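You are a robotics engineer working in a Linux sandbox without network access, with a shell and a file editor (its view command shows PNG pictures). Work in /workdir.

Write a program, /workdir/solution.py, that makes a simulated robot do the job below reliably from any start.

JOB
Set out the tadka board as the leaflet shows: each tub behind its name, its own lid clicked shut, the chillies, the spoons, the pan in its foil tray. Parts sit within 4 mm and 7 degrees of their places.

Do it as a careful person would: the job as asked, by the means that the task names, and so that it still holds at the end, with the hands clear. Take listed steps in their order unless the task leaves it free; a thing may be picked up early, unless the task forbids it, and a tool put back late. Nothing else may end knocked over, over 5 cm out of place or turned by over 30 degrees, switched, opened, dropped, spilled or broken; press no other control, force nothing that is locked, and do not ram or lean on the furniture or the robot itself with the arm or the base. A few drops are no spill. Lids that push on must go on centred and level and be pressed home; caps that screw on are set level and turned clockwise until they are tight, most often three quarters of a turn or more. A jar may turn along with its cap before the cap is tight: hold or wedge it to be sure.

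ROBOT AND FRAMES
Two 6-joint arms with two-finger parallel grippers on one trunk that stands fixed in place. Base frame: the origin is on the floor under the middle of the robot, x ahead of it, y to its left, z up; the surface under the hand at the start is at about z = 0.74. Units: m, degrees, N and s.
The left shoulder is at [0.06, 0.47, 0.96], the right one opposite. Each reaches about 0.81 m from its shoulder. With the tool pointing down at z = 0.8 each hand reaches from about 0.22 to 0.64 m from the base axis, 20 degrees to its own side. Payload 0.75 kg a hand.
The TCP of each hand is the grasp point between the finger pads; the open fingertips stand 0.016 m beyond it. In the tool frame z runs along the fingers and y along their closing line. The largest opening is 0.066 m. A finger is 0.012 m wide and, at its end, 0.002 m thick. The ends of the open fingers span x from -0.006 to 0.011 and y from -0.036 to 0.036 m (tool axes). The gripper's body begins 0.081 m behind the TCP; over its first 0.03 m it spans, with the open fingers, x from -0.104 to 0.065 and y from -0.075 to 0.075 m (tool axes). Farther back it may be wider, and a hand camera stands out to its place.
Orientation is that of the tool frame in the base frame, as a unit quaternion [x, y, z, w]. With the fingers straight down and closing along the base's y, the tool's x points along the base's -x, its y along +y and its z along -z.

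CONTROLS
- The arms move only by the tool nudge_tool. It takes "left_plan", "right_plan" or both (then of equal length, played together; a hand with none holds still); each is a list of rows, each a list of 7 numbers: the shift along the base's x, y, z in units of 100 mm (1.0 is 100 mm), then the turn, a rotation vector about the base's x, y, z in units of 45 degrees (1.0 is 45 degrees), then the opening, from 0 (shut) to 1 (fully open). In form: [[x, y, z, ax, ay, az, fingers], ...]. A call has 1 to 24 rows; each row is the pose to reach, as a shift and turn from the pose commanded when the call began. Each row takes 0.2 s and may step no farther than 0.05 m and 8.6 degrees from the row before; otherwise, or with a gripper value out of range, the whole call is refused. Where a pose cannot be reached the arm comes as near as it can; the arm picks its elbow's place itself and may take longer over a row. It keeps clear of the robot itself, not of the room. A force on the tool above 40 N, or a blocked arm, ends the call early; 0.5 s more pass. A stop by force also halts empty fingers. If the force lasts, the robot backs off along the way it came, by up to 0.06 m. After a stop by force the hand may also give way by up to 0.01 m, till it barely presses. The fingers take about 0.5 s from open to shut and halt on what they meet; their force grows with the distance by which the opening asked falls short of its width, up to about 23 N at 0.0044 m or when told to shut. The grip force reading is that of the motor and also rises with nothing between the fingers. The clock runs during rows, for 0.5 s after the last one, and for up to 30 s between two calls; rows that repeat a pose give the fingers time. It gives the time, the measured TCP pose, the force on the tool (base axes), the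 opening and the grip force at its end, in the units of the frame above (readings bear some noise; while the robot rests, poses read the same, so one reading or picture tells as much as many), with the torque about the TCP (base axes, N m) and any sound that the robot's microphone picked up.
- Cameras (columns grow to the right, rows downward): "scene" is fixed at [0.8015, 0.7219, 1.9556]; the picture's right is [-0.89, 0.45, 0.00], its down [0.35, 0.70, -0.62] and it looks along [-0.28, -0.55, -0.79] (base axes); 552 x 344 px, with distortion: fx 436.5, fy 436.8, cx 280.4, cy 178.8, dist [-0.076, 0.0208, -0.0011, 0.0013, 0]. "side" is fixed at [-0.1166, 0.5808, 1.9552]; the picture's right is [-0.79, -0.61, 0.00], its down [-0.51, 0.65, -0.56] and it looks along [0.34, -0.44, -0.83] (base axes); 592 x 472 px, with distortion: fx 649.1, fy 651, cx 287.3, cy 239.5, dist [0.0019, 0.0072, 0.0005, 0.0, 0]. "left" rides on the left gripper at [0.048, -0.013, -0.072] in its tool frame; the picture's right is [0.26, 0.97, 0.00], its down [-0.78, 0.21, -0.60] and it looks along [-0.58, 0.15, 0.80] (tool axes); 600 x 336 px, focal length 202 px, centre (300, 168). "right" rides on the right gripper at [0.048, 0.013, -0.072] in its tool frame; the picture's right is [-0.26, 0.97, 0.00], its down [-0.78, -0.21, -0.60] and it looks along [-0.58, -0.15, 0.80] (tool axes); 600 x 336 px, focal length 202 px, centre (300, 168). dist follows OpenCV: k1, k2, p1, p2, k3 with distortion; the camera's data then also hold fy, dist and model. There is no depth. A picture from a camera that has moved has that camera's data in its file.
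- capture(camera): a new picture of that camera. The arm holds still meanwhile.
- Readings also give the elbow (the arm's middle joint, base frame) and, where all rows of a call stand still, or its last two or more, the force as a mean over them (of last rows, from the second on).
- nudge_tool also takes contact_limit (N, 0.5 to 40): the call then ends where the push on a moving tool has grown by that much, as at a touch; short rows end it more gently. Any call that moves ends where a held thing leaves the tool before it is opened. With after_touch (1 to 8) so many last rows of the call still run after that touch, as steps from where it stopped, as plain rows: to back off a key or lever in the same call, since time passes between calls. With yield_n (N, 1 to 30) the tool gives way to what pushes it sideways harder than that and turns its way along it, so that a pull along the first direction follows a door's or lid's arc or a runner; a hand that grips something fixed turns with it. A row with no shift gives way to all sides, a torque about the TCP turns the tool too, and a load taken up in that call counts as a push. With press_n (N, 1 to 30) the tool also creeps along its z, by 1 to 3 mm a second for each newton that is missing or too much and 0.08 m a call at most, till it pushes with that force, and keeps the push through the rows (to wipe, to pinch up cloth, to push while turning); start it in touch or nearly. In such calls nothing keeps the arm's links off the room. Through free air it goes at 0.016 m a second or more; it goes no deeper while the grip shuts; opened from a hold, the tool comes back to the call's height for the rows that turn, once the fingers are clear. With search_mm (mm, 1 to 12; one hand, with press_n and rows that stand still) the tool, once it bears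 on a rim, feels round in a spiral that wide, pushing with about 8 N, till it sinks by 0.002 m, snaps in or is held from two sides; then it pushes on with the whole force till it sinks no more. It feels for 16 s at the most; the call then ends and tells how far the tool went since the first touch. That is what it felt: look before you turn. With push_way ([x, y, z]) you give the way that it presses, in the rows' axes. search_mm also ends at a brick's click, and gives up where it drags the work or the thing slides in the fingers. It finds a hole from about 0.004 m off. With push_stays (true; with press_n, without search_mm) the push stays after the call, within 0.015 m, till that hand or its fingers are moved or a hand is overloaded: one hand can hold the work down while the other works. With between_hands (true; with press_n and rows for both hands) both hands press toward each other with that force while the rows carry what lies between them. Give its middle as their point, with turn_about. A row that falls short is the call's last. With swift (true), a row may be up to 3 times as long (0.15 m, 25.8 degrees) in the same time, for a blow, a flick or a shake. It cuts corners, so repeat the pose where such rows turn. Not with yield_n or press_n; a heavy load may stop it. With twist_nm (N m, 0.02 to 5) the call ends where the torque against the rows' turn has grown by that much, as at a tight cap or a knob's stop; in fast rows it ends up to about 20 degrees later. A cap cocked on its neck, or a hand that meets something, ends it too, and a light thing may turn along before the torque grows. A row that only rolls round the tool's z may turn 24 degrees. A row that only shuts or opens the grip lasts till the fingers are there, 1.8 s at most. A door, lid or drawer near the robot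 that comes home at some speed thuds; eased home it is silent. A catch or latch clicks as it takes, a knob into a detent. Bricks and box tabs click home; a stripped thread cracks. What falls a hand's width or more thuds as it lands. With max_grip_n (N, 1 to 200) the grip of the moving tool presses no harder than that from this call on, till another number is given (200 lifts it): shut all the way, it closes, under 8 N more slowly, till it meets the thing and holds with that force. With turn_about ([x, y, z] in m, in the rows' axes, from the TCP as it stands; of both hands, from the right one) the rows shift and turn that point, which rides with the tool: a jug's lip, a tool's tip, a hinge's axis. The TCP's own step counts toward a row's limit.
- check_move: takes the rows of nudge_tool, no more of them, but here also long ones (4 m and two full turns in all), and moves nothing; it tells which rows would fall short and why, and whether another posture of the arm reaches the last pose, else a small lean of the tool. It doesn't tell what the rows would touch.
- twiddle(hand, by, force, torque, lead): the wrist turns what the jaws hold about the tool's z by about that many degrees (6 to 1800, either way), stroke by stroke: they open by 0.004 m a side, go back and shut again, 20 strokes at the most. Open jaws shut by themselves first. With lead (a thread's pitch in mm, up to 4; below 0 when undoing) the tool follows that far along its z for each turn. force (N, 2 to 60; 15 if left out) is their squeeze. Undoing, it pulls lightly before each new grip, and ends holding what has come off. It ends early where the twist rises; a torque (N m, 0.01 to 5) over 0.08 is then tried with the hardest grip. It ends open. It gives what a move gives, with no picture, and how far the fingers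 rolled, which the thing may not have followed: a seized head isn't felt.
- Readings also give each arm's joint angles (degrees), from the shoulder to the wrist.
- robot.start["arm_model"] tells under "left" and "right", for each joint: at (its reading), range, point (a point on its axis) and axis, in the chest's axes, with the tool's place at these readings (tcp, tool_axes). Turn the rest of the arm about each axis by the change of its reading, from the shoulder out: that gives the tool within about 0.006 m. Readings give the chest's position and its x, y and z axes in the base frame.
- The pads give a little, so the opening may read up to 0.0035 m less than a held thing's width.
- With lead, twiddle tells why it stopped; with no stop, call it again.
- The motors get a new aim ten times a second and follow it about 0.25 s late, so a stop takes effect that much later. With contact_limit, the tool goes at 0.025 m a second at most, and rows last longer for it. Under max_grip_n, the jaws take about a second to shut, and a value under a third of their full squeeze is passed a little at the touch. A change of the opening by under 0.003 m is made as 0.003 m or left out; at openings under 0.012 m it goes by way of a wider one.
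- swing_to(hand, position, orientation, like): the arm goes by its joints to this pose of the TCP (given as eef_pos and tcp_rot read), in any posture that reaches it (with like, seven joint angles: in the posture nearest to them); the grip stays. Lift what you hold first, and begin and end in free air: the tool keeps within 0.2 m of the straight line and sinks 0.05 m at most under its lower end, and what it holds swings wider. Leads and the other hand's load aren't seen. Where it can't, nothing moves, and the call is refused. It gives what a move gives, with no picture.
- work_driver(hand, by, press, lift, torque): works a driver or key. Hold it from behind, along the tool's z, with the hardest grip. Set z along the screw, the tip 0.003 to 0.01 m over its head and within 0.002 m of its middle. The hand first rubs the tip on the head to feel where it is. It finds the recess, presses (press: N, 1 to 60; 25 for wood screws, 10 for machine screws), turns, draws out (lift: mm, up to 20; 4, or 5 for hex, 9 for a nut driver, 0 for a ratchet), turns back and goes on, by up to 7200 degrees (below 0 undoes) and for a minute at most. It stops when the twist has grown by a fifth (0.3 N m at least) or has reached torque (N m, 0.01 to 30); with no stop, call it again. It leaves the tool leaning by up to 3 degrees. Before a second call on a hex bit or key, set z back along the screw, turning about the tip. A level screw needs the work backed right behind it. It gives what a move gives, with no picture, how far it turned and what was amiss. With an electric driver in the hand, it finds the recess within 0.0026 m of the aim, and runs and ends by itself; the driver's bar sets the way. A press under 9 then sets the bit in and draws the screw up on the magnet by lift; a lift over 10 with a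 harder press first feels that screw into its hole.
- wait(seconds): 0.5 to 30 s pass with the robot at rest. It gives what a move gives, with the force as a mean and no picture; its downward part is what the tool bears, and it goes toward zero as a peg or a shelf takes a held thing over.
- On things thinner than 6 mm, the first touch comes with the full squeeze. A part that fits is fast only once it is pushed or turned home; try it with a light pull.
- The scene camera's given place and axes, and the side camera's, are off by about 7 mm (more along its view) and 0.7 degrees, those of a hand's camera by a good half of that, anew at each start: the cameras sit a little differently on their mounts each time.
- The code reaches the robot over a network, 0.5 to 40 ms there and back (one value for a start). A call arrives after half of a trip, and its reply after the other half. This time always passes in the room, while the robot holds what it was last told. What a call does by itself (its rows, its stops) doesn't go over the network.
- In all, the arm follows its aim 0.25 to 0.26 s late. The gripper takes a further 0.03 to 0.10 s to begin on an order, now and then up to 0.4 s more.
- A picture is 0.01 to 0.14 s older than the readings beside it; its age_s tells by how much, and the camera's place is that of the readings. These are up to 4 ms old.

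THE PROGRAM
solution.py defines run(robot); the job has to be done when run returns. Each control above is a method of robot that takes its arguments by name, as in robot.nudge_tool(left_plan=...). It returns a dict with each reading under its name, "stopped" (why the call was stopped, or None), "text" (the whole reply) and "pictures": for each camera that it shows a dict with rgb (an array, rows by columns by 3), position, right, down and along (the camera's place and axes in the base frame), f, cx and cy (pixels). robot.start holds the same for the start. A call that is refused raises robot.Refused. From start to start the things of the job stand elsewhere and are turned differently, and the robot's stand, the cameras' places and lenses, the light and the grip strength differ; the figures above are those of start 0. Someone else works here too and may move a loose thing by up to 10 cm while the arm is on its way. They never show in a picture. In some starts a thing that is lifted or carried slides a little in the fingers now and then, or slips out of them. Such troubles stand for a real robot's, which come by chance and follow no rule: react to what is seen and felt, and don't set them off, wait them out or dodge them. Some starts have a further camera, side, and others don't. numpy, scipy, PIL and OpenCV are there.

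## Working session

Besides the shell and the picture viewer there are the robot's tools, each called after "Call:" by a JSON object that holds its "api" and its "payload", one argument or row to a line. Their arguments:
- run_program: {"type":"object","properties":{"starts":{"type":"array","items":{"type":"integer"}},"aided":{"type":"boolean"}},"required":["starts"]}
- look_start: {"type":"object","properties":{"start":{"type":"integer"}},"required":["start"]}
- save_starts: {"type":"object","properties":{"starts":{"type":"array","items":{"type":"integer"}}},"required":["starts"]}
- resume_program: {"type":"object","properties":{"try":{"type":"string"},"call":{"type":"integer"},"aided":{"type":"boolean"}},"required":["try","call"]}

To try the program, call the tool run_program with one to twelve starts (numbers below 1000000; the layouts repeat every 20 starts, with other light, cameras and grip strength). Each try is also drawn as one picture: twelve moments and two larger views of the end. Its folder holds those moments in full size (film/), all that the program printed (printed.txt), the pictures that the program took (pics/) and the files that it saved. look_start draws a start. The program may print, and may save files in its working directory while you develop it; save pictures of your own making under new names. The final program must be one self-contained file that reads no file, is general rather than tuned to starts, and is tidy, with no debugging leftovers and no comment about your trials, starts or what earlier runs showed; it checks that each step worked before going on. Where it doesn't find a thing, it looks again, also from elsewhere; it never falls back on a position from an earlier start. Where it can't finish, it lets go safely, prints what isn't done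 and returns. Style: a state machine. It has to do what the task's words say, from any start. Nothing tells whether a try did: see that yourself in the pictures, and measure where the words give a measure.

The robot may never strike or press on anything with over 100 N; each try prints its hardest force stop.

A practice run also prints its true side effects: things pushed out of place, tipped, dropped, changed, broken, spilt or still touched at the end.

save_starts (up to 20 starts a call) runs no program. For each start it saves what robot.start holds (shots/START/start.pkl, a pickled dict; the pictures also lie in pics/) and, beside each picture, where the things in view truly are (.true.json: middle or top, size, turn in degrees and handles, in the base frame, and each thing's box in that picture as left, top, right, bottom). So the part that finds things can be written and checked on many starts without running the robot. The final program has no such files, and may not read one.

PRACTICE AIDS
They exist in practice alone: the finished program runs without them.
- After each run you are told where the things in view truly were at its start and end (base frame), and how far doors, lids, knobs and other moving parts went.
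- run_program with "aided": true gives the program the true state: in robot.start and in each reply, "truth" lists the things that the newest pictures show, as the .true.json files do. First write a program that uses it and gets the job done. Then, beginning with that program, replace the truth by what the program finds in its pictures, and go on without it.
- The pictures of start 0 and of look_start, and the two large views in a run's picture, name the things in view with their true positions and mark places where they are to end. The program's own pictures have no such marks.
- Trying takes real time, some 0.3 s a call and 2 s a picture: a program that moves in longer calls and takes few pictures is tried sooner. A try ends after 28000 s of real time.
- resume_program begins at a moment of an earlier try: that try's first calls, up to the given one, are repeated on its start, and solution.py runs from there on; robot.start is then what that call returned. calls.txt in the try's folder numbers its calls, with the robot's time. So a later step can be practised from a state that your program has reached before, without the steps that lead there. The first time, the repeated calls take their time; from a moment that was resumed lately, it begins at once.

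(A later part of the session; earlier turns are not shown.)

```bash
cd /workdir; sed -n 90,200p dev/util.py | cut -c1-220; cat dev/fo1.py | cut -c1-220; grep -n "held\|RESULT\|refit foil\|GRASP\|lower" runs/017*/log.txt | cut -c1-150 | head -24
```

```text
COL=dict(ghee='yellow',hing='green',cumin='red',mustard='black',garlic='white',turmeric='blue')
def make(name):
    if 'tub' in name: return Tub(COL[name.split()[0]])
    if 'lid' in name: return Lid(Tub(name.split()[0]))
    if 'chilli' in name: return Chilli(name,GROOVES[0])
    if 'spoon' in name: return Spoon(name,*dict(large=(SLOTS[0],129.7,20.7,15),medium=(SLOTS[1],117.6,14.4,10.3),small=(SLOTS[2],106.2,9,6))[name.split()[0]])
    if 'foil' in name: return Foil()
    if 'pan' in name: return Pan(Foil())
def truth_pose(t):
    c=np.array(t['centre']); R=rot_z(t['yaw']*DEG); n=t['name']
    if 'spoon' in n:
        if t['tilt']>45: R=R@rot_x(-t['tilt']*DEG)
        return pose(c-R@[0,t['size'][1]/2-.001,t['size'][2]/2],R)
    return pose(c-R@[.0475 if 'pan' in n else 0,0,t['size'][2]/2],R)
def overlay(v,th,place,size,px=300,solids=()):
    c=apply(place,np.vstack(th.clouds).mean(0) if not isinstance(th,Pan) else [.04,0,.03]); im,proj=closeup(v,c,size,px)
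    o=th.shape(apply(inverse(place),v.eye)).placed(place); o=o[v.sees(o.points,solids)]
    if len(o):
        off,_=find_edges(v,o,1.5)
        for p,e in zip(proj(o.points),off): cv2.circle(im,tuple(np.rint(p).astype(int).tolist()),1,(0,255,0) if abs(e)<.9 else (255,0,255),-1)
    return im
def fit_shape(items,x0,sd,reaches=(6,4,3,2,1.5),thr=.04):
    """items(x) -> list of (view, outline in world); counts may vary with x"""
    x=np.array(x0,float); x0=x.copy(); sd=np.array(sd,float)
    for reach in reaches:
        M=[]
        for v,o in items(x):
            o=o[v.sees(o.points)]; off,ac=find_edges(v,o,reach); ok=np.isfinite(off); M.append((v.project(o.points)+off[:,None]*ac)[ok])
        def res(x):
            r=[]
            for (v,o),m in zip(items(x),M):
                if not len(m): continue
                p,n=v.normals(o); j=((m[:,None]-p)**2).sum(-1).argmin(1); r.append(((m-p[j])*n[j]).sum(1))
            return np.concatenate(r)
        r=res(x); J=np.array([np.clip(res(x-d)-res(x+d),-1,1)/.1 for d in np.diag(sd*.05)]).T
        u=(x-x0)/sd; s=np.zeros(len(x)); sc=max(.4,reach/4)
        for _ in range(6):
            e=r-J@s; W=J.T/(1+(e/sc)**2)/(4*sc*sc); H=W@J+np.eye(len(x)); s=np.linalg.solve(H,W@r-u)
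        x=x+s*sd
    print('n',len(r),'median |e|',np.median(abs(e)).round(3),'in .9',(abs(e)<.9).mean().round(2))
    return x,np.sqrt(np.diag(np.linalg.inv(H)))*sd
def seen_as(v,shape,place): return (v,shape(apply(inverse(place),v.eye)).placed(place))
def near_views(V,p,d,n=9): return sorted([v for v in V if v.shows(v.project(p)) and norm(v.eye-p)<d],key=lambda v:norm(v.eye-p))[:n]
def pics(run,ns,name='p',cols=3,k=1.0,gamma=.8,crop=None):
    C=list(captures(run)); ims=[]
    for n in ns:
        im=upright((255*(C[n-1][2]['rgb']/255)**gamma).astype(np.uint8))
        if crop: im=im[crop[1]:crop[3],crop[0]:crop[2]]
        im=cv2.resize(im,None,fx=k,fy=k,interpolation=cv2.INTER_CUBIC); text(im,str(n)); ims.append(im)
    sheet(name,ims,cols)
_CAP={}
def rec(run):
    """calibrated views of a traced run, numbered from 1 as in log.txt"""
    if run not in _CAP: _CAP[run]=(pickle.load(open(f'/workdir/runs/{run}/rec.pkl','rb')),pickle.load(open(f'/workdir/runs/{run}/log.pkl','rb')),[f for f in sorted(glob.glob(f'/workdir/runs/{run}/pics/*.png'),key=lambda 
    return _CAP[run]
def vw(run,n,cal=None):
    R,L,F=rec(run); r=R[n-1]; p=dict(L[r['call']][2]['pictures'][r['hand']]); p['rgb']=cv2.imread(F[n-1-len(R)])[...,::-1].copy()
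    v=View(p,r['camera'] if cal is None else cal.camera(r['hand'],r['q']),r['hand'],r['q']); v.tool=r['tool'] if cal is None else cal.tool(r['hand'],r['q']); v.r=r; v.n=n; v.width=r['width']; cover_fingers(v,v.tool,r['wi
def snap(run,k):
    import io,zlib,lib
    S=pickle.load(open(f'/workdir/runs/{run}/snap.pkl','rb')); s=S[k]
    U=type('U',(pickle.Unpickler,),{'persistent_load':lambda s,p: None if p=='@robot' else p[1] if isinstance(p,tuple) else getattr(lib,p)})
    j=Job.__new__(Job); j.__dict__.update(U(io.BytesIO(zlib.decompress(s[3]))).load()); return j
def unroll(v,place,k=2,kz=3,gamma=.7,span=110):
    a=np.arange(-span*k,span*k)/k*DEG-math.pi/2; z=np.arange(44*kz,8*kz,-1)/kz*MM
    P=apply(place,20.75*MM*bearings(a)[None]+z[:,None,None]*UP); im=v.sample(v.rgb,v.project(P),cv2.INTER_CUBIC,cv2.BORDER_CONSTANT)
    ok=((v.eye-P)*(bearings(a)@place[:3,:3].T)[None]).sum(-1)>0; im=im*(ok&v.shows(v.project(P)))[...,None]
    im=(255*(np.clip(im/np.percentile(im.max(2),99),0,1))**gamma).astype(np.uint8)
    for t in(-57,0,57): im[:5,(t+span)*k]=(255,0,255); im[-5:,(t+span)*k]=(255,0,255)
    return im
def tool_at(cal,h,r):
    a=Arm.__new__(Arm); a.hand=h; a.sounds=[]; a.read(r); return cal.tool(h,a.q)
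def truth_of(r,name):
    return next((t for t in r.get('truth') or [] if name in t['name']),None)
from util import *
ims=[]
for run,ns in (('015_start41',(63,64,65)),('017_start41',(3,4,5))):
  R,L,F=rec(run); base=R[ns[0]-1]['taken']; th=Foil()
  for n in ns:
    r=R[n-1]; v=vw(run,n); tool=r['tool']; t=truth_of(L[r['call']][2],'foil'); tip=apply(tool,FINGERTIP); axes=np.kron(np.eye(2),tool[:3,:3])
    if n==ns[0]: lee=spread([0,0,2*DEG],[1*MM,1*MM,.3*MM]); sw=range(-15,16,3)
    else: lee=axes@spread(np.array([.4,.4,1.5])*DEG,np.array([1.5,.5,2])*MM)@axes.T; sw=range(-9,10,3)
    fits=[fit_outline([v],th.shape,spun(tool@base,s*DEG,tip),lee,tip) for s in sw]
    f=max(fits,key=lambda f:f.merit)
    print(n,' '.join(f'{s}:{wrap(yaw_of(f.place)-yaw_of(tool@base))/DEG:.0f}/{f.merit:.0f}' for s,f in zip(sw,fits)),'|',(tool[:3,:3].T@(apply(f.place,th.middle)-t['centre'])/MM).round(1),f'{f.share:.2f}')
    im=canvas(v,1.1,.9); o=th.shape(apply(inverse(f.place),v.eye)).placed(f.place); o=o[v.sees(o.points)]; dots(im,v.project(o.points),1.1,(255,0,0)); ims.append(upright(im))
sheet('p',[ims[k] for k in (0,3,1,4)],2)
4:  refit foil tray p2 ok 0.73/195 change r[ 0. -0.  0.] s[-0.7  0.2  0.3] 
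5:GRASP foil tray #4 t355
6:  held p3 0.85/55 r[ 2.7 -4.9  9.1] s[-1.4 -0.4  2.3] w 2.1 board 0.91/432 
10:  held p4 0.69/58 r[-1.4 -2.   0.2] s[ 0.5 -0.   1.4] w 1.8 board 0.99/243 
11:  held p5 0.79/57 r[-1.2 -1.8  0.2] s[ 0.4 -0.   1.9] w 1.8 board 0.98/223 
12:  lower [0. 0.] -> 1.4 r[-0.4 -0.3 -0.1] s[3.4 2.3 3.4] [-4.2, 5.9, 0.7]
13:  RESULT (0, 0, 1) p8 (array([-0.6, -0.8,  5. ]), 5) 0.76/229 r[4.4 2.  0. ] s[1.7 1.2 3.9] tilt 4.8
17:  refit foil tray p10 ok 0.79/136 change r[-0. -0. -0.] s[ 0.2  1.2 -0.6] miss r[ 4.4  2.  -0. ] s[0.5 1.4 3.3] 
18:GRASP foil tray #35 t404
19:  held p11 0.92/26 r[-1.8 -0.  -5.4] s[0.1 0.2 0.1] w 3.3 board 0.86/71 
23:  held p12 0.78/27 r[-0.1 -0.1  0.2] s[ 0.5  0.3 -0.6] w 3.3 board 1.00/189 
24:  held p13 0.71/28 r[0.1 2.  0.1] s[0.7 0.1 0.8] w 3.3 board 0.99/175 
25:  held p14 0.81/26 r[ 0.7 -0.9  0.7] s[-2.3 -0.2 -1.2] w 3.3 board 0.99/175 
26:  lower [0. 0.] -> -0.5 r[-0.1  0.2 -0. ] s[1.5 0.2 1.5] [3.5, 5.5, -0.6]
27:  RESULT (2.5, 0, 1) p17 (array([-3.6, -5. ,  5. ]), 5) 0.75/224 r[4.4 5.4 0. ] s[-0.7  3.   1.7] tilt 7.0
31:  refit foil tray p19 ok 0.68/166 0.68/168 change r[-0. -0. -0.] s[-0.6  0.2 -0.2] miss r[ 4.4  5.4 -0. ] s[-0.9  2.4  1.5] 
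32:GRASP foil tray #73 t448
47:GRASP hing tub #92 t480
54:GRASP mustard tub #100 t490
61:GRASP garlic tub #108 t503
68:GRASP turmeric tub #118 t523
```

```bash
cd /workdir/dev; cat ed.py; python3 - <<'E'
from ed import sub
sub('26_','''    girth, gape, squeeze = 0.0, 0.0, 12.0       # its width in the grip, the opening round it, the force
''','''    girth, gape, squeeze = 0.0, 0.0, 12.0       # its width in the grip, the opening round it, the force
    shut = 0.0                                  # the opening asked for in holding it
''')
sub('26_','''    any_yaw = large = False
    tolerance = 2.6 * MM
''','''    any_yaw = large = False
    seen_in_hand = True                         # whether the camera can tell how it lies in the fingers
    tolerance = 2.6 * MM
''')
sub('26_','''    girth, gape, squeeze = 2.5 * MM, 14 * MM, 4.0
    swivels = range(-15, 16, 3)
    large = True
''','''    girth, gape, squeeze = 2.8 * MM, 24 * MM, 6.0
    shut = 0.7 * MM
    large, seen_in_hand = True, False
''')
sub('26_','((12, -5, 20), (12, -5, 5), (11, 2, 3), (5, 3, 0), (0, 3, -2))','((13, -4, 20), (13, -4, 9), (12, 1, 0), (6, 2, -1), (0, 1, -2))')
sub('26_','outline.arc((0, 0, 1.5 * MM), 59.6 * MM, 30','outline.arc((0, 0, 4.5 * MM), 59.6 * MM, 30')
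sub('26_','''    def shape(self, eye):
        outline = Outline(PALE).arc((0, 0, 27.5''','''    def sits(self, board, strict):
        """It can jam in its recess at a small slant."""
        return super().sits(board, strict) and tilt_of(self.place) < (2.5 if strict else 3.5) * DEG

    def shape(self, eye):
        outline = Outline(PALE).arc((0, 0, 27.5''')
sub('45_','''        solids = self.blinds(thing)
        leeway = thing.leeway.copy()
        if self.on_board(thing.place):
            leeway[5, 5] = (0.6 * MM) ** 2
        fit = fit_thing(thing, thing.place, views, solids, 20, leeway)
        if fit.share < 0.7:
            askew = fit_thing(thing, thing.place, views, solids, 20, leeway + spread([0.15, 0.15, 0], 5 * MM))
            fit = askew if askew.merit > 1.4 * fit.merit else fit
''','''        solids, on_board = self.blinds(thing), self.on_board(thing.place)
        leeway, slant = thing.leeway.copy(), spread([0.12, 0.12, 0], 5 * MM)
        if on_board:
            leeway[5, 5] = (0.6 * MM) ** 2
        fit = fit_thing(thing, thing.place, views, solids, 20, leeway + slant * (on_board and thing.large))
        if fit.share < 0.7 and (on_board or not thing.accepts(fit)):
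            askew = fit_thing(thing, thing.place, views, solids, 20, leeway + slant)
            fit = askew if askew.merit > 1.4 * fit.merit and askew.share > 0.65 else fit
''')
sub('60_','''        """For a part too large to be seen whole from where it is taken, a view from farther off."""
        if not self.part.large:
            return []
        heading = heading_of(self.transfer.arm.hand, self.part.place @ self.transfer.grasp)
        return self.look_at(apply(self.part.place, 0.02 * UP), heading, 0.19, (10, 25, -5))
''','''        """For a part too large to be seen whole from where it is taken, two views from farther off."""
        point = apply(self.part.place, 0.02 * UP)
        outward = math.atan2(*(point - shoulder(self.transfer.arm.hand))[1::-1])
        return [view for side in (-1, 1) if self.part.large
                for view in self.look_at(point, outward + side * 45 * DEG, 0.19, (20, 30, 5))]
''')
sub('60_','''        arm, girth = self.transfer.arm, self.part.girth
        return arm.opening == 0 and max(0.4 * girth, girth - 6 * MM) < arm.width < self.part.gape - 4 * MM
''','''        arm, part = self.transfer.arm, self.part
        least, most = max(0.4 * part.girth, part.girth - 6 * MM), min(part.gape - 4 * MM, part.girth + 9 * MM)
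        return arm.opening == part.shut and least < arm.width < most
''')
sub('60_','''    def see_held(self, swivels=(0,)):
        """Looks how the part lies in the fingers now."""
        arm, part = self.transfer.arm, self.part
        part.place = arm.tool @ self.held
        view = self.look(arm)
        tool, tip = arm.tool, apply(arm.tool, FINGERTIP)
        axes = np.kron(np.eye(2), tool[:3, :3])
        leeway = axes @ spread(np.array([1.2, 4, 1.2]) * DEG, np.array([3, 0.6, 3]) * MM) @ axes.T
        leeway[2, 2] += (np.ptp(part.swivels) * DEG / 15) ** 2
        fit = max((fit_outline([view], part.shape, spun(tool @ self.taken, turn * DEG, tip), leeway, tip, 20, tries=3)
                   for turn in swivels), key=lambda fit: fit.merit)
''','''    def see_held(self, lifted=True):
        """Looks how the part lies in the fingers now."""
        arm, part = self.transfer.arm, self.part
        part.place = arm.tool @ self.held
        view = self.look(arm)
        if not part.seen_in_hand:
            return
        tool, tip = arm.tool, apply(arm.tool, FINGERTIP)
        axes = np.kron(np.eye(2), tool[:3, :3])
        slide = axes @ spread(np.array([1.2, 4, 1.2]) * DEG, np.array([3, 0.6, 3]) * MM) @ axes.T
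        leeway = slide if lifted else spread(0.5 * DEG, np.array([2, 2, 0.5]) * MM)
        leeway[2, 2] += (np.ptp(part.swivels) * DEG / 15) ** 2
        fit = max((fit_outline([view], part.shape, spun(tool @ self.taken, turn * DEG, tip), leeway, tip, 20, tries=3)
                   for turn in ((0,) if lifted else part.swivels)), key=lambda fit: fit.merit)
''')
sub('60_','self.see_held(part.swivels)','self.see_held(lifted=False)')
sub('60_','arm.set_opening(0.0, rows=2, max_grip_n=part.squeeze)','arm.set_opening(part.shut, rows=2, max_grip_n=part.squeeze)')
sub('60_','''        if not (arm.settle(tool, 1.6 * MM, 2 * MM, tries=2) or arm.settle(tool, 3 * MM, 3.5 * MM, tries=1)):
            raise Setback("the fingers did not get round it")
''','''        blocked = (inverse(tool) @ arm.tool)[2, 3] < -5 * MM
        if blocked or not (arm.settle(tool, 1.6 * MM, 2 * MM, 2) or arm.settle(tool, 3 * MM, 3.5 * MM, 1)):
            raise Setback("the fingers did not get round it")
''')
sub('60_','''        return State.PLAN if norm(change[3:]) > 8 * MM or norm(change[:3]) > 10 * DEG else State.GRASP
''','''        as_planned = norm(change[3:]) < 8 * MM and norm(change[:3]) < 10 * DEG
        return State.GRASP if as_planned and freedom(arm, part.place @ self.transfer.grasp) else State.PLAN
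''')
sub('60_','''            return State.CHOOSE
        if not part.sits(scene.board.place, strict=self.tries[part] < 3):
''','''            return State.CHOOSE
        if isinstance(part, Tub) and not part.legible and scene.on_board(part.place):
            scene.refit(part, views + self.look_at(part.centre, yaw_of(part.place) + math.pi / 2, 0.15, (30, 40, 20)))
        if not part.sits(scene.board.place, strict=self.tries[part] < 3):
''')
sub('26_','''    def pattern(self):''','''    def sits(self, board, strict):
        return super().sits(board, strict) and (self.legible or not strict)

    def pattern(self):''')
sub('60_','''    def travel(self, arm, target, extra=()):
        way = self.way(arm, target, extra)
''','''    def travel(self, arm, target):
        way = self.way(arm, target)
''')
sub('60_','def way(self, arm, target, extra=()):','def way(self, arm, target):')
sub('60_',' + list(extra)','')
sub('30_','''    def set_opening(self''','''    def limber_up(self):
        """Comes away by small steps from a joint's stop or from the stretched pose."""
        tool, steps = self.tool, np.vstack([np.eye(6), -np.eye(6)[:5]]) * np.repeat([2 * DEG, 6 * MM], 3)
        for _ in range(8):
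            if slack(self.joints(tool)) < LEAST_SLACK:
                tool = max((twisted(tool, step, tool[:3, 3]) for step in steps), key=lambda to: slack(self.joints(to)))
        if slack(self.q) < LEAST_SLACK:
            self.send([self.servo.aim_for(self.joints(tool), np.zeros(6))])

    def set_opening(self''')
sub('50_','''LEAST_SLACK = 7 * DEG
''','')
sub('10_','''SLACK_WEIGHTS = np''','''LEAST_SLACK = 7 * DEG
SLACK_WEIGHTS = np''')
sub('60_','''        self.tries[part] += 1
        if self.held is not None:
            if self.holds() and''','''        self.tries[part] += 1
        for arm in self.arms:
            arm.limber_up()
        if self.held is not None:
            if self.holds() and''')
sub('25_','''RAIL = Solid(pose([-0.0731, 0.1139, 0]), (0.1244, 0.0219, RAIL_TOP))
''','''RAIL = Solid(pose([-0.0731, 0.1139, 0]), (0.1244, 0.0219, RAIL_TOP))
''')
E
cat > ../exp/x2.py <<'E'
_K=[0]; _wi=Foil.way_in
_OFF=[(0,0),(2.5,0),(0,2.5),(-2.5,0),(0,-2.5),(0,0),(3,3),(-3,-3)]
def _w(s,grip):
    x,y=_OFF[_K[0]]; away=-unit(grip*(1,1,0)); sh=(away*x+np.cross(UP,away)*y)*MM
    return [shifted(p,sh) for p in _wi(s,grip)]
Foil.way_in=_w
def _tr(s):
    for n,k,r in s.robot.log[::-1]:
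        for t in r.get('truth') or []:
            if 'foil' in t['name']: return (apply(inverse(s.scene.board.place),t['centre'])[:3]/MM-[-73,-60,0]).round(1),t['tilt']
_ck=Job.check
def _check(s):
    r=_ck(s); part=s.part
    _log('  RESULT',_OFF[_K[0]],_tr(s),r.name,part.done)
    _K[0]+=1; s.tries.clear(); part.done=False
    return State.PLAN if _K[0]<len(_OFF) and part.place is not None else State.END
Job.check=_check
_rc=Job.recover; _N=[0]
def _rec(s):
    _N[0]+=1; _rc(s)
    return State.END if _N[0]>2 or s.held is not None or s.part.place is None else State.PLAN
Job.recover=_rec
E
cd ..; python3 dev/build.py dev/trace.py exp/res.py exp/x2.py; python3 -c "import ast;ast.parse(open('solution.py').read())"
```

```text
def sub(f,a,b,n=1):
    f='/workdir/src/'+f if not f.startswith('/') else f
    import glob
    if not f.endswith('.py'): f=glob.glob(f+'*')[0]
    s=open(f).read(); assert s.count(a)==n,(f,a,s.count(a)); open(f,'w').write(s.replace(a,b))
```

Call:
{"api": "resume_program", "payload": {
  "try": "015_start41",
  "call": 215,
  "aided": true
}}

```text
start 41: the program ran to its end; ended at 376 s after 12 calls; force stops 0; side effects: td drip is still touched; picture: runs/018_start41/film.png
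truly, at the start (base frame, m): tadka board middle [0.483, 0.03, 0.771], turned -87.0 degrees; ghee tub middle [0.607, -0.195, 0.773], turned -90.0 degrees; hing tub middle [0.527, -0.195, 0.773], turned -90.0 degrees; cumin tub middle [0.607, -0.355, 0.773], turned -90.0 degrees; mustard tub middle [0.527, -0.275, 0.773], turned -90.0 degrees; garlic tub middle [0.539, -0.364, 0.773], turned 158.0 degrees; turmeric tub middle [0.596, -0.288, 0.773], turned 118.0 degrees; large ghee spoon middle [0.609, 0.313, 0.818], turned -92.0 degrees; medium cumin spoon middle [0.61, 0.417, 0.811], turned -92.0 degrees; small hing spoon middle [0.606, 0.366, 0.806], turned -92.0 degrees; foil drip tray middle [0.505, 0.426, 0.762], turned -92.0 degrees; black tadka pan middle [0.377, 0.386, 0.77], turned -84.0 degrees; whole chilli middle [0.433, 0.294, 0.755], turned -101.0 degrees; whole chilli middle [0.485, 0.291, 0.755], turned -92.0 degrees; whole chilli middle [0.538, 0.289, 0.755], turned -83.0 degrees; yellow lid middle [0.367, -0.275, 0.755], turned 90.0 degrees
truly, at the end (base frame, m): tadka board middle [0.408, 0.003, 0.771], turned -90.0 degrees; ghee tub middle [0.607, -0.195, 0.773], turned -90.0 degrees; hing tub middle [0.527, -0.195, 0.773], turned -90.0 degrees; cumin tub middle [0.422, -0.034, 0.776], turned -94.0 degrees; mustard tub middle [0.527, -0.275, 0.773], turned -90.0 degrees; garlic tub middle [0.539, -0.364, 0.773], turned 157.0 degrees; turmeric tub middle [0.613, -0.263, 0.773], turned 119.0 degrees; large ghee spoon middle [0.609, 0.313, 0.818], turned -92.0 degrees; medium cumin spoon middle [0.61, 0.417, 0.811], turned -92.0 degrees; small hing spoon middle [0.605, 0.366, 0.806], turned -92.0 degrees; foil drip tray middle [0.347,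 0.076, 0.809], turned 178.0 degrees; black tadka pan middle [0.377, 0.386, 0.77], turned -84.0 degrees; whole chilli middle [0.46, 0.035, 0.774], turned 0.0 degrees; whole chilli middle [0.485, 0.291, 0.755], turned -92.0 degrees; whole chilli middle [0.538, 0.289, 0.755], turned -83.0 degrees; yellow lid middle [0.367, -0.275, 0.755], turned 90.0 degrees
f norm(f.centre-apply(s.transfer.arm.tool,FINGERTIP))<.03),key=lambda f:f.merit); d=twist_between(s.taken@pose(inverse(s.taken)[:3,:3]@(FINGERTIP-s.taken[:3,3])),s.held@pose(inverse(s.taken)[:3,:3]@(FINGERTIP-s.taken[:3,3]))); _log(f"  held p{len(_REC)} {f.share:.2f}/{f.seen}",_fmt(d),f"w {s.transfer.arm.width/MM:.1f} board {_FITS[0].share:.2f}/{_FITS[0].seen}",f'legible {s.part.legible}' if isinstance(s.part,Tub) else '')
                        ~~~^^^^^^^^^^^^^^^^^^^^^^^^^^^^^^^^^^^^^^^^^^^^^^^^^^^^^^^^^^^^^^^^^^^^^^^^^^^^^^^^^^^^^^^^^^^^^^^^^^^^
ValueError: max() iterable argument is empty
```

```bash
cd /workdir/dev; python3 - <<'E'
from ed import sub
sub('/workdir/dev/trace.py',"""        before=after(s,None,None,*a,**k); r=f(s,*a,**k); after(s,before if before is not None else True,r,*a,**k); return r""","""        before=after(s,None,None,*a,**k); r=f(s,*a,**k)
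        try: after(s,before if before is not None else True,r,*a,**k)
        except Exception as e: _log('  trace',name,repr(e)[:60])
        return r""")
sub('/workdir/dev/trace.py',"""def _held(s,b,r,*a):
    if b is None: _FITS.clear()
    if b is not None: f""","""def _held(s,b,r,*a,**k):
    if b is None: _FITS.clear()
    if b is not None and s.part.seen_in_hand: f""")
E
cd ..; python3 dev/build.py dev/trace.py exp/res.py exp/x2.py
```

```text
(no output)
```

Call:
{"api": "resume_program", "payload": {
  "try": "015_start41",
  "call": 215,
  "aided": true
}}

```text
start 41: the program ran to its end; ended at 768 s after 238 calls; force stops 0; side effects: none; picture: runs/019_start41/film.png
truly, at the start (base frame, m): tadka board middle [0.483, 0.03, 0.771], turned -87.0 degrees; ghee tub middle [0.607, -0.195, 0.773], turned -90.0 degrees; hing tub middle [0.527, -0.195, 0.773], turned -90.0 degrees; cumin tub middle [0.607, -0.355, 0.773], turned -90.0 degrees; mustard tub middle [0.527, -0.275, 0.773], turned -90.0 degrees; garlic tub middle [0.539, -0.364, 0.773], turned 158.0 degrees; turmeric tub middle [0.596, -0.288, 0.773], turned 118.0 degrees; large ghee spoon middle [0.609, 0.313, 0.818], turned -92.0 degrees; medium cumin spoon middle [0.61, 0.417, 0.811], turned -92.0 degrees; small hing spoon middle [0.606, 0.366, 0.806], turned -92.0 degrees; foil drip tray middle [0.505, 0.426, 0.762], turned -92.0 degrees; black tadka pan middle [0.377, 0.386, 0.77], turned -84.0 degrees; whole chilli middle [0.433, 0.294, 0.755], turned -101.0 degrees; whole chilli middle [0.485, 0.291, 0.755], turned -92.0 degrees; whole chilli middle [0.538, 0.289, 0.755], turned -83.0 degrees; yellow lid middle [0.367, -0.275, 0.755], turned 90.0 degrees
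truly, at the end (base frame, m): tadka board middle [0.408, 0.003, 0.771], turned -90.0 degrees; ghee tub middle [0.607, -0.195, 0.773], turned -90.0 degrees; hing tub middle [0.527, -0.195, 0.773], turned -90.0 degrees; cumin tub middle [0.422, -0.034, 0.776], turned -94.0 degrees; mustard tub middle [0.527, -0.275, 0.773], turned -90.0 degrees; garlic tub middle [0.539, -0.364, 0.773], turned 157.0 degrees; turmeric tub middle [0.613, -0.263, 0.773], turned 119.0 degrees; large ghee spoon middle [0.609, 0.313, 0.818], turned -92.0 degrees; medium cumin spoon middle [0.61, 0.417, 0.811], turned -92.0 degrees; small hing spoon middle [0.605, 0.366, 0.806], turned -92.0 degrees; foil drip tray middle [0.348, 0.072, 0.77], turned 164.0 degrees; black tadka pan middle [0.377, 0.386, 0.77], turned -84.0 degrees; whole chilli middle [0.46, 0.035, 0.774], turned 0.0 degrees; whole chilli middle [0.485, 0.291, 0.755], turned -92.0 degrees; whole chilli middle [0.538, 0.289, 0.755], turned -83.0 degrees; yellow lid middle [0.367, -0.275, 0.755], turned 90.0 degrees
Not done: ghee tub, hing tub, mustard tub, garlic tub, turmeric tub, yellow lid, green lid, black lid, white lid, blue lid, left chilli, middle chilli, medium spoon, small spoon, large spoon, foil tray, pan
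```

```bash
cd /workdir; bash dev/lg.sh 019 | cut -c1-140
```

```text
  left head -60->-150 lean 10 off 0mm 0d cpu 1.3
  refit foil tray p3 ok 0.84/286 change r[-0. -0. -0.] s[-0.9  0.4  0.5] 
GRASP foil tray #6 t362
  w 2.4 g 6.1
  lower [0. 0.] -> 3.5 r[-0.6 -0.3  0.4] s[ 0.3 -1.9  5.5] [-6.4, 6.8, 5.0]
  refit foil tray p8 ok 0.75/239 change r[-1.5 -5.1 -0. ] s[ 2.  -2.7  5.9] miss r[ 5.1 -1.5 -0. ] s[2.7 2.  5.9] 
  RESULT (0, 0) (array([0.3, 0.1, 6. ]), 7) PLAN False
  right head 61->60 lean 22 off 0mm 0d cpu 3.8
  refit foil tray p11 ok 0.86/252 change r[ 0.2 -1.9  0. ] s[-0.3  0.1  0.8] miss r[ 7.1 -1.3 -0. ] s[2.6 1.8 6.7] 
GRASP foil tray #38 t414
  w 3.0 g 6.0
  lower [0. 0.] -> 6.6 r[ 0.7 -0.7 -0. ] s[3.4 2.  8.6] [-1.0, -2.8, 2.3]
  lower [0.  1.2] -> 5.4 r[ 0.5 -0.5  0.1] s[3.1 1.2 7.4] [-3.3, -4.7, 2.6]
  refit foil tray p17 ok 0.84/282 change r[11.2 -0.1  0. ] s[-2.1 15.  10.4] miss r[ 0.1 11.2  0. ] s[-15.   -2.   10.4] 
  RESULT (2.5, 0) (array([-13.7,  -1.6,  10. ]), 11) PLAN False
  right head 29->75 lean 27 off 0mm 45d cpu 3.1
  refit foil tray p20 ok 0.84/316 change r[-0.3 -0.2 -0. ] s[ 0.2  0.  -0.4] miss r[ 0.3 10.9  0. ] s[-15.   -1.7  10.1] 
GRASP foil tray #76 t468
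  w 2.4 g 12.4
  lower [0. 0.] -> 1.6 r[ 0.5 -0.3 -0.2] s[3.8 0.4 3.6] [0.9, 0.9, 3.6]
  refit foil tray p25 ok 0.62/264 0.62/264 change r[ 3.6 -0.9 -0. ] s[ 7.   1.9 -0.5] miss r[ 2.3  3.1 45. ] s[-1.9  7.  -0.5] 
  RESULT (0, 2.5) (array([1.3, 8.2, 9. ]), 10) PLAN False
  left head -179->0 lean 19 off 0mm 135d cpu 2.6
  refit foil tray p28 ok 0.67/252 0.67/252 change r[-0.6  1.   0. ] s[-0.6 -1.3 -1.1] miss r[ 1.1  2.9 45. ] s[-0.6  6.4 -1.6] 
GRASP foil tray #107 t524
  w 3.0 g 7.4
  lower [0. 0.] -> 1.0 r[-0.  -0.3  0.5] s[-0.3  0.6  3. ] [-4.2, 7.4, 5.9]
  refit foil tray p33 ok 0.64/254 0.64/254 change r[-2.1  2.1 -0. ] s[-1.8  2.2  3.5] miss r[   1.4   -3.5 -135. ] s[-2.2 -1.8  3.5] 
  RESULT (-2.5, 0) (array([ 0.2, -0.9,  6. ]), 7) PLAN False
  left head -120->-30 lean 13 off 0mm 45d cpu 3.9
  refit foil tray p36 ok 0.72/251 change r[ 0.5  2.  -0. ] s[-2.8 -0.2  2.9] miss r[  -0.2   -5.6 -134.9] s[-2.1 -4.7  6.4] 
GRASP foil tray #135 t580
  w 3.6 g 7.5
  lower [0. 0.] -> -0.5 r[0.1 0.1 0.2] s[ 0.2 -1.   1.5] [-2.9, 4.7, 1.3]
  refit foil tray p41 ok 0.90/250 change r[ 1.8  4.9 -0. ] s[-2.7 -0.4  7.9] miss r[ -5.4  -0.2 -45. ] s[ 0.4 -2.7  7.9] 
  RESULT (0, -2.5) (array([-0.7, -2. ,  8. ]), 5) PLAN False
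  right head 135->45 lean 25 off 0mm 135d cpu 3.5
  refit foil tray p44 ok 0.83/276 change r[-0.  0.  0.] s[-0.3  0.  -0.2] miss r[ -5.4  -0.2 -45. ] s[ 0.3 -3.   7.7] 
GRASP foil tray #162 t630
  w 3.9 g 5.6
  lower [0. 0.] -> 3.6 r[ 0.6 -0.3 -0.3] s[2.5 0.8 5.6] [-3.8, -8.4, 5.6]
  refit foil tray p49 ok 0.67/258 0.67/258 change r[-0.4 -1.3 -0. ] s[ 4.1 -3.5  5.7] miss r[   1.1    1.4 -135. ] s[3.5 4.1 5.7] 
  RESULT (0, 0) (array([ 1.3, -1.1, 10. ]), 2) PLAN False
  left head 61->-210 lean 10 off 0mm 45d cpu 4.1
  refit foil tray p52 ok 0.87/240 change r[-1.1  2.3 -0. ] s[-5.3  0.8  4.1] miss r[   1.2   -1.9 -135. ] s[ 2.6 -1.2  9.8] 
GRASP foil tray #190 t683
  w 2.4 g 7.4
  lower [0. 0.] -> 0.7 r[-0.5 -0.3 -0.3] s[-0.4 -2.5  2.7] [-2.6, 4.6, 3.5]
  refit foil tray p57 ok 0.77/224 change r[ 3.   4.8 -0. ] s[-4.7  2.   5.5] miss r[ -5.7   1.  -45. ] s[-2.  -4.7  5.5] 
  RESULT (3, 3) (array([-3.5, -4. ,  7. ]), 7) PLAN False
  left head -0->0 lean 15 off 0mm 45d cpu 3.4
  refit foil tray p60 ok 0.91/228 change r[ 1.4  0.7 -0. ] s[-0.1  0.9  1.4] miss r[ -6.9   2.  -44.9] s[-2.9 -4.8  6.9] 
GRASP foil tray #217 t738
  w 3.6 g 7.2
  lower [0. 0.] -> 3.7 r[-0.8 -0.6  0.1] s[ 1.8 -3.   5.7] [2.0, -4.9, -0.9]
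  refit foil tray p65 ok 0.76/228 change r[0.3 3.1 0. ] s[-0.3 -1.2  2.9] miss r[ -3.1  -0.9 -45. ] s[ 1.2 -0.3  2.9] 
  RESULT (-3, -3) (array([2.5, 0. , 4. ]), 4) PLAN False
real 446s
```

```bash
cd /workdir/dev; cat > fo3.py <<'E'
from util import *
for run in sorted(os.listdir('../runs')):
    f=f'../runs/{run}/log.pkl'
    if not os.path.exists(f) or int(run[:3])<12: continue
    L=pickle.load(open(f,'rb')); last=None; B=None
    for k,(n,a,r) in enumerate(L):
        T=r.get('truth') or []
        b=[t for t in T if 'board' in t['name']]
        if b: B=b[0]
        t=truth_of(r,'foil')
        if t and B and t['centre'][2]<.778:
            c=apply(inverse(board_truth([B])),t['centre'])/MM-[-73,-60,0]
            key=(tuple(c.round()),round(t['yaw']))
            if key!=last and norm(c[:2])<20: print(run[:3],k,c.round(1),'yaw',round((t['yaw']-B['yaw'])%360,1),'tilt',t['tilt'],t['size'])
            last=key
print([ (t['name'],t['size']) for t in shot_truth(0) if t['name'][0] in 'fgb' or 'lid' in t['name']])
print([t for t in shot_truth(0) if 'foil' in t['name']])
E
python3 fo3.py; grep -h "foil" ../runs/014*/log.txt | cut -c1-150 | head; ls ../runs/014*
```

```text
012 102 [ 0.1 -1.6 11. ] yaw 358.0 tilt 1 [0.122, 0.122, 0.027]
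012 104 [2.  0.5 8. ] yaw 358.0 tilt 1 [0.122, 0.122, 0.027]
012 106 [ 3.1 -0.5  5. ] yaw 358.0 tilt 4 [0.122, 0.122, 0.027]
012 108 [-2.2  7.3  8. ] yaw 5.0 tilt 9 [0.122, 0.122, 0.027]
012 110 [-2.1  4.3  7. ] yaw 4.0 tilt 8 [0.122, 0.122, 0.027]
012 125 [3.  0.5 6. ] yaw 1.0 tilt 7 [0.122, 0.122, 0.027]
015 230 [ 1. -1. 11.] yaw 270.0 tilt 4 [0.122, 0.122, 0.027]
015 231 [ 0. -1.  6.] yaw 270.0 tilt 5 [0.122, 0.122, 0.027]
015 232 [ 0. -1.  6.] yaw 270.0 tilt 6 [0.122, 0.122, 0.027]
015 233 [ 0. -1.  5.] yaw 269.0 tilt 5 [0.122, 0.122, 0.027]
015 234 [ 1. -1.  5.] yaw 269.0 tilt 5 [0.122, 0.122, 0.027]
015 292 [ 1. -1.  5.] yaw 268.0 tilt 5 [0.122, 0.122, 0.027]
015 332 [ 1. -1.  4.] yaw 268.0 tilt 5 [0.122, 0.122, 0.027]
015 333 [ 1. -1.  5.] yaw 268.0 tilt 5 [0.122, 0.122, 0.027]
015 345 [ 1. -1.  4.] yaw 268.0 tilt 5 [0.122, 0.122, 0.027]
015 360 [ 1. -1.  4.] yaw 267.0 tilt 5 [0.122, 0.122, 0.027]
015 361 [ 1. -1.  5.] yaw 267.0 tilt 5 [0.122, 0.122, 0.027]
015 386 [ 1. -1.  4.] yaw 267.0 tilt 5 [0.122, 0.122, 0.027]
015 387 [ 1. -1.  5.] yaw 267.0 tilt 5 [0.122, 0.122, 0.027]
015 397 [ 1. -1.  4.] yaw 267.0 tilt 5 [0.122, 0.122, 0.027]
017 22 [ 0. -3.  6.] yaw 276.0 tilt 6 [0.122, 0.122, 0.027]
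017 23 [ 1. -1.  5.] yaw 276.0 tilt 5 [0.122, 0.122, 0.027]
017 38 [1. 0. 5.] yaw 276.0 tilt 6 [0.122, 0.122, 0.027]
017 59 [-5. -1.  6.] yaw 271.0 tilt 7 [0.122, 0.122, 0.027]
017 60 [-3. -2.  8.] yaw 275.0 tilt 9 [0.122, 0.122, 0.027]
017 61 [-2. -5.  5.] yaw 274.0 tilt 5 [0.122, 0.122, 0.027]
017 80 [ 0. -2.  4.] yaw 279.0 tilt 5 [0.122, 0.122, 0.027]
019 22 [ 0. -1.  7.] yaw 269.0 tilt 8 [0.122, 0.122, 0.027]
019 23 [ 2.  0. 10.] yaw 267.0 tilt 10 [0.122, 0.122, 0.027]
019 24 [2. 0. 6.] yaw 267.0 tilt 7 [0.122, 0.122, 0.027]
019 42 [2. 0. 7.] yaw 269.0 tilt 8 [0.122, 0.122, 0.027]
019 54 [ 1. -2.  9.] yaw 273.0 tilt 10 [0.122, 0.122, 0.027]
019 55 [0. 0. 6.] yaw 274.0 tilt 7 [0.122, 0.122, 0.027]
019 61 [ 0. -2.  9.] yaw 274.0 tilt 10 [0.122, 0.122, 0.027]
019 62 [1. 0. 6.] yaw 274.0 tilt 6 [0.122, 0.122, 0.027]
019 63 [-12.  -2.  10.] yaw 294.0 tilt 11 [0.122, 0.122, 0.027]
019 79 [-9. -3. 10.] yaw 290.0 tilt 11 [0.122, 0.122, 0.027]
019 89 [-2. -2.  7.] yaw 334.0 tilt 8 [0.122, 0.122, 0.027]
019 90 [0. 4. 7.] yaw 334.0 tilt 7 [0.122, 0.122, 0.027]
019 92 [3. 8. 9.] yaw 332.0 tilt 10 [0.122, 0.122, 0.027]
019 110 [0. 5. 9.] yaw 330.0 tilt 9 [0.122, 0.122, 0.027]
019 121 [ 3. -2.  8.] yaw 152.0 tilt 8 [0.122, 0.122, 0.027]
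019 122 [ 2. -1.  6.] yaw 151.0 tilt 7 [0.122, 0.122, 0.027]
019 138 [-1. -4. 11.] yaw 152.0 tilt 3 [0.122, 0.122, 0.027]
019 146 [0. 1. 9.] yaw 243.0 tilt 8 [0.122, 0.122, 0.027]
019 147 [ 1. -1.  5.] yaw 246.0 tilt 6 [0.122, 0.122, 0.027]
019 148 [ 2. -1.  7.] yaw 248.0 tilt 6 [0.122, 0.122, 0.027]
019 149 [ 1. -2.  8.] yaw 249.0 tilt 5 [0.122, 0.122, 0.027]
019 165 [ 1. -2.  7.] yaw 249.0 tilt 5 [0.122, 0.122, 0.027]
019 172 [ 5.  2. 10.] yaw 159.0 tilt 11 [0.122, 0.122, 0.027]
019 173 [3. 1. 8.] yaw 159.0 tilt 4 [0.122, 0.122, 0.027]
019 174 [ 2.  0. 10.] yaw 158.0 tilt 4 [0.122, 0.122, 0.027]
019 175 [ 3. -1. 10.] yaw 158.0 tilt 3 [0.122, 0.122, 0.027]
019 193 [-1.  0. 11.] yaw 161.0 tilt 1 [0.122, 0.122, 0.027]
019 202 [-5. -4. 10.] yaw 250.0 tilt 9 [0.122, 0.122, 0.027]
019 203 [-2. -4.  7.] yaw 251.0 tilt 8 [0.122, 0.122, 0.027]
019 204 [-2. -4.  7.] yaw 250.0 tilt 7 [0.122, 0.122, 0.027]
019 220 [-1. -4.  7.] yaw 251.0 tilt 7 [0.122, 0.122, 0.027]
019 229 [ 1. -3.  7.] yaw 252.0 tilt 6 [0.122, 0.122, 0.027]
019 230 [ 1.  1. 10.] yaw 254.0 tilt 11 [0.122, 0.122, 0.027]
019 231 [4. 0. 4.] yaw 254.0 tilt 4 [0.122, 0.122, 0.027]
[('ghee tub', [0.042, 0.042, 0.048]), ('garlic tub', [0.042, 0.042, 0.048]), ('foil drip tray', [0.122, 0.122, 0.027]), ('black tadka pan', [0.201, 0.106, 0.043]), ('yellow lid', [0.048, 0.048, 0.013])]
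[{'name': 'foil drip tray', 'centre': [0.455, 0.338, 0.762], 'size': [0.122, 0.122, 0.027], 'yaw': -85.0, 'tilt': 0, 'foot_top_z': [0.749, 0.776], 'box': [304, 276, 347, 319]}]
PLAN foil tray #677 t889
APPROACH foil tray #677 t889
  refit foil tray p155 ok 0.79/209 change r[0. 0. 0.] s[-0.5 -0.3  0.4] 
GRASP foil tray #681 t898
CARRY foil tray #687 t906
SET_DOWN foil tray #688 t911
CHECK foil tray #700 t920
  refit foil tray p159 ok 0.68/136 0.81/140 change r[ 2.8 -4.5  0. ] s[6.9 6.4 6.2] miss r[ 5.5 -1.6 89.9] s[-4.7  6.9  6.2] 
PLAN foil tray #704 t923
APPROACH foil tray #704 t923
calls.txt
film
film.png
log.pkl
log.txt
pics
printed.txt
rec.pkl
snap.pkl
solution.py
```

```bash
cd /workdir/dev; cat > fo4.py <<'E'
from util import *
run='019_start41'; R,L,F=rec(run); ims=[]
for n in (1,2,7,8,47,48):
    v=vw(run,n); t=truth_of(L[v.r['call']][2],'foil'); im,pr=closeup(v,t['centre'],.17,420,.9); text(im,f"{n} {t['tilt']}"); ims.append(im)
sheet('p',ims,3)
B=None
for k,(n,a,r) in enumerate(L):
    if n=='nudge_tool' and 'max_grip_n' in a:
        h='left' if 'left_plan' in a else 'right'; t=truth_of(r,'foil'); t0=truth_of(L[k-1][2],'foil')
        p=np.array(r[h+'_eef_pos'])-t['centre']; T=read_pose(h,r); y=T[:3,1]*np.sign(T[:3,1]@p)
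        print(k,h,'angle',round((math.degrees(math.atan2(y[1],y[0]))-t['yaw'])%360,1),'w',r[h+'_gripper_width']*1000,'swivel',t['yaw']-t0['yaw'],'tilt',t0['tilt'],t['tilt'])
E
python3 fo4.py
```

```text
9 left angle 124.2 w 2.4 swivel -1.0 tilt 0 0
42 right angle 148.2 w 3.3 swivel 2.0 tilt 7 8
79 right angle 278.5 w 2.4 swivel -4.0 tilt 11 11
110 left angle 211.5 w 3.0 swivel -2.0 tilt 10 9
138 left angle 89.4 w 3.6 swivel 1.0 tilt 7 3
165 right angle 63.9 w 3.9 swivel 0.0 tilt 5 5
193 left angle 80.5 w 2.4 swivel 3.0 tilt 2 1
220 left angle 290.5 w 3.6 swivel 1.0 tilt 7 7
```

View /workdir/view/p.png

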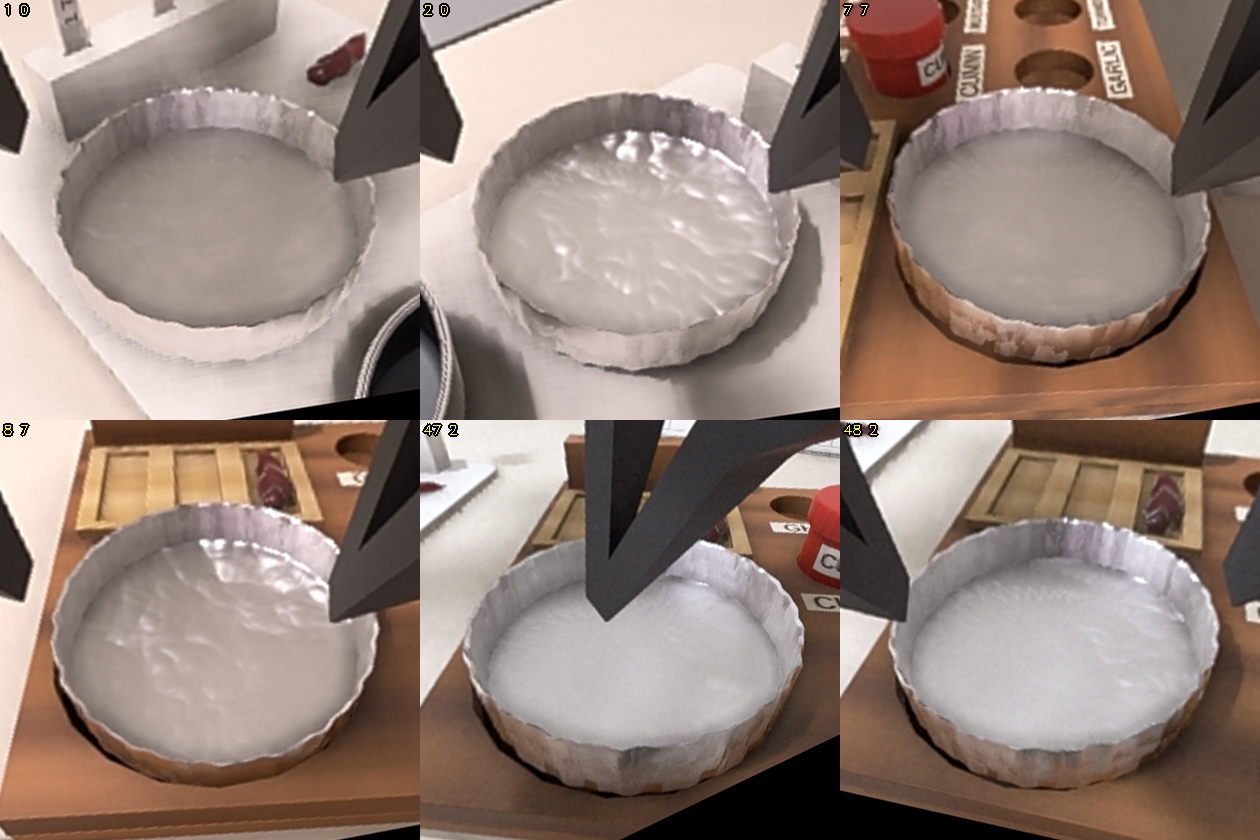

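```bash
cd /workdir/dev; cat > fo5.py <<'E'
from util import *
run='015_start41'; R,L,F=rec(run); S=[];W=[]
for n in range(22,64):
    if 'camera' not in R[n-1]: continue
    v=vw(run,n); B=v.r['board']
    for (c,rad,out) in ((RECESS,RECESS_RADIUS,S),(WELLS['white'],WELL_RADIUS,W)):
        if norm(v.eye-apply(B,(*c,0)))>.26: continue
        o=Outline().arc((*c,0),rad,240,FALLS,middle=math.pi).placed(B); ok=v.sees(o.points)
        off,ac=find_edges(v,o,3); j=edge_jacobian(v,o.points,ac,o.points[0])[:,3:]; s=(j*o.inward).sum(1)
        out.append(np.where(ok&(s>500),rad/MM-off/s/MM,np.nan))
ims=[]
for X in (S,W):
    m=np.nanmedian(X,0); a=(np.arange(240)+.5)*1.5; print(len(X),np.nanpercentile(m,[2,10,50,90,98]).round(2))
    z=np.nan_to_num(m-np.nanmean(m)); f=[(k,(z*np.exp(-1j*k*a*DEG)).mean()*2) for k in range(6,40)]; f.sort(key=lambda t:-abs(t[1])); print([(k,round(abs(c),2),round(-np.angle(c)/DEG/k,1)) for k,c in f[:3]])
    ims.append(plot([np.c_[a,np.nan_to_num(m,nan=np.nanmean(m))]],900,160))
sheet('p',ims,1)
E
python3 fo5.py 2>&1 | grep -v Warn
```

```text
  m=np.nanmedian(X,0); a=(np.arange(240)+.5)*1.5; print(len(X),np.nanpercentile(m,[2,10,50,90,98]).round(2))
20 [62.43 62.67 62.99 63.41 63.54]
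[(20, np.float64(0.28), np.float64(0.2)), (14, np.float64(0.05), np.float64(-6.7)), (9, np.float64(0.05), np.float64(-7.7))]
25 [21.95 22.08 22.39 22.67 22.86]
[(20, np.float64(0.1), np.float64(0.0)), (26, np.float64(0.02), np.float64(-4.0)), (15, np.float64(0.02), np.float64(5.9))]
```

```bash
cd /workdir/dev; python3 -c "import mujoco" 2>&1 | tail -1; cat > fo6.py <<'E'
from util import *
A=[]
for run in ('015_start41','017_start41','019_start41'):
    R,L,F=rec(run); last=None
    for n,r in enumerate(R):
        if r['held'] is not None and r['part']=='foil tray' and 'tool' in r:
            t=truth_of(L[r['call']][2],'foil')
            if not t or t['centre'][2]<.78: continue
            T=r['tool']; p=apply(T,FINGERTIP-[0,0,.004])-t['centre']; y=T[:3,1]*np.sign(T[:3,1]@p)
            a=(math.degrees(math.atan2(y[1],y[0]))-t['yaw'])%360; b=(math.degrees(math.atan2(p[1],p[0]))-t['yaw'])%360
            if last is None or abs(a-last)>3: print(run[:3],n+1,f'normal {a:.1f} place {b:.1f} w {r["width"]*1000:.1f} R {p@y*1000:.1f} tilt',t['tilt']); A.append((a,b,r['width']*1000))
            last=a
A=np.array(A)
for N in (8,10,12,14,16,18,20,24):
    z=np.exp(1j*N*A[:,0]*DEG).mean(); w=A[:,2]-A[:,2].mean(); c=(w*np.exp(1j*N*A[:,1]*DEG)).sum()/abs(w).sum()
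    print(N,f'{abs(z):.2f} flat at {np.angle(z)/DEG/N:.1f}; {abs(c):.2f} corner at {np.angle(c)/DEG/N:.1f}')
E
python3 fo6.py
```

```text
015 64 normal 122.4 place 122.2 w 1.8 R 59.7 tilt 2
017 4 normal 121.6 place 121.1 w 1.8 R 59.3 tilt 13
017 12 normal 128.8 place 127.7 w 3.3 R 60.0 tilt 17
019 4 normal 123.1 place 121.0 w 2.4 R 59.3 tilt 14
019 12 normal 146.3 place 147.5 w 3.0 R 58.4 tilt 19
019 21 normal 280.3 place 278.3 w 2.4 R 58.3 tilt 14
019 29 normal 211.2 place 210.6 w 3.0 R 60.2 tilt 14
019 37 normal 88.1 place 90.0 w 3.6 R 60.3 tilt 15
019 45 normal 67.4 place 69.7 w 3.9 R 57.7 tilt 14
019 53 normal 79.4 place 83.4 w 2.4 R 58.9 tilt 14
019 61 normal 288.3 place 289.9 w 3.6 R 57.9 tilt 13
8 0.31 flat at -13.2; 0.29 corner at 13.1
10 0.07 flat at 12.9; 0.51 corner at -3.7
12 0.33 flat at 2.7; 0.33 corner at -14.8
14 0.23 flat at -4.3; 0.31 corner at 7.4
16 0.40 flat at -10.8; 0.66 corner at -1.3
18 0.42 flat at 5.3; 0.89 corner at -9.6
20 0.38 flat at -3.1; 0.61 corner at 2.0
24 0.18 flat at 2.7; 0.32 corner at -5.7
```

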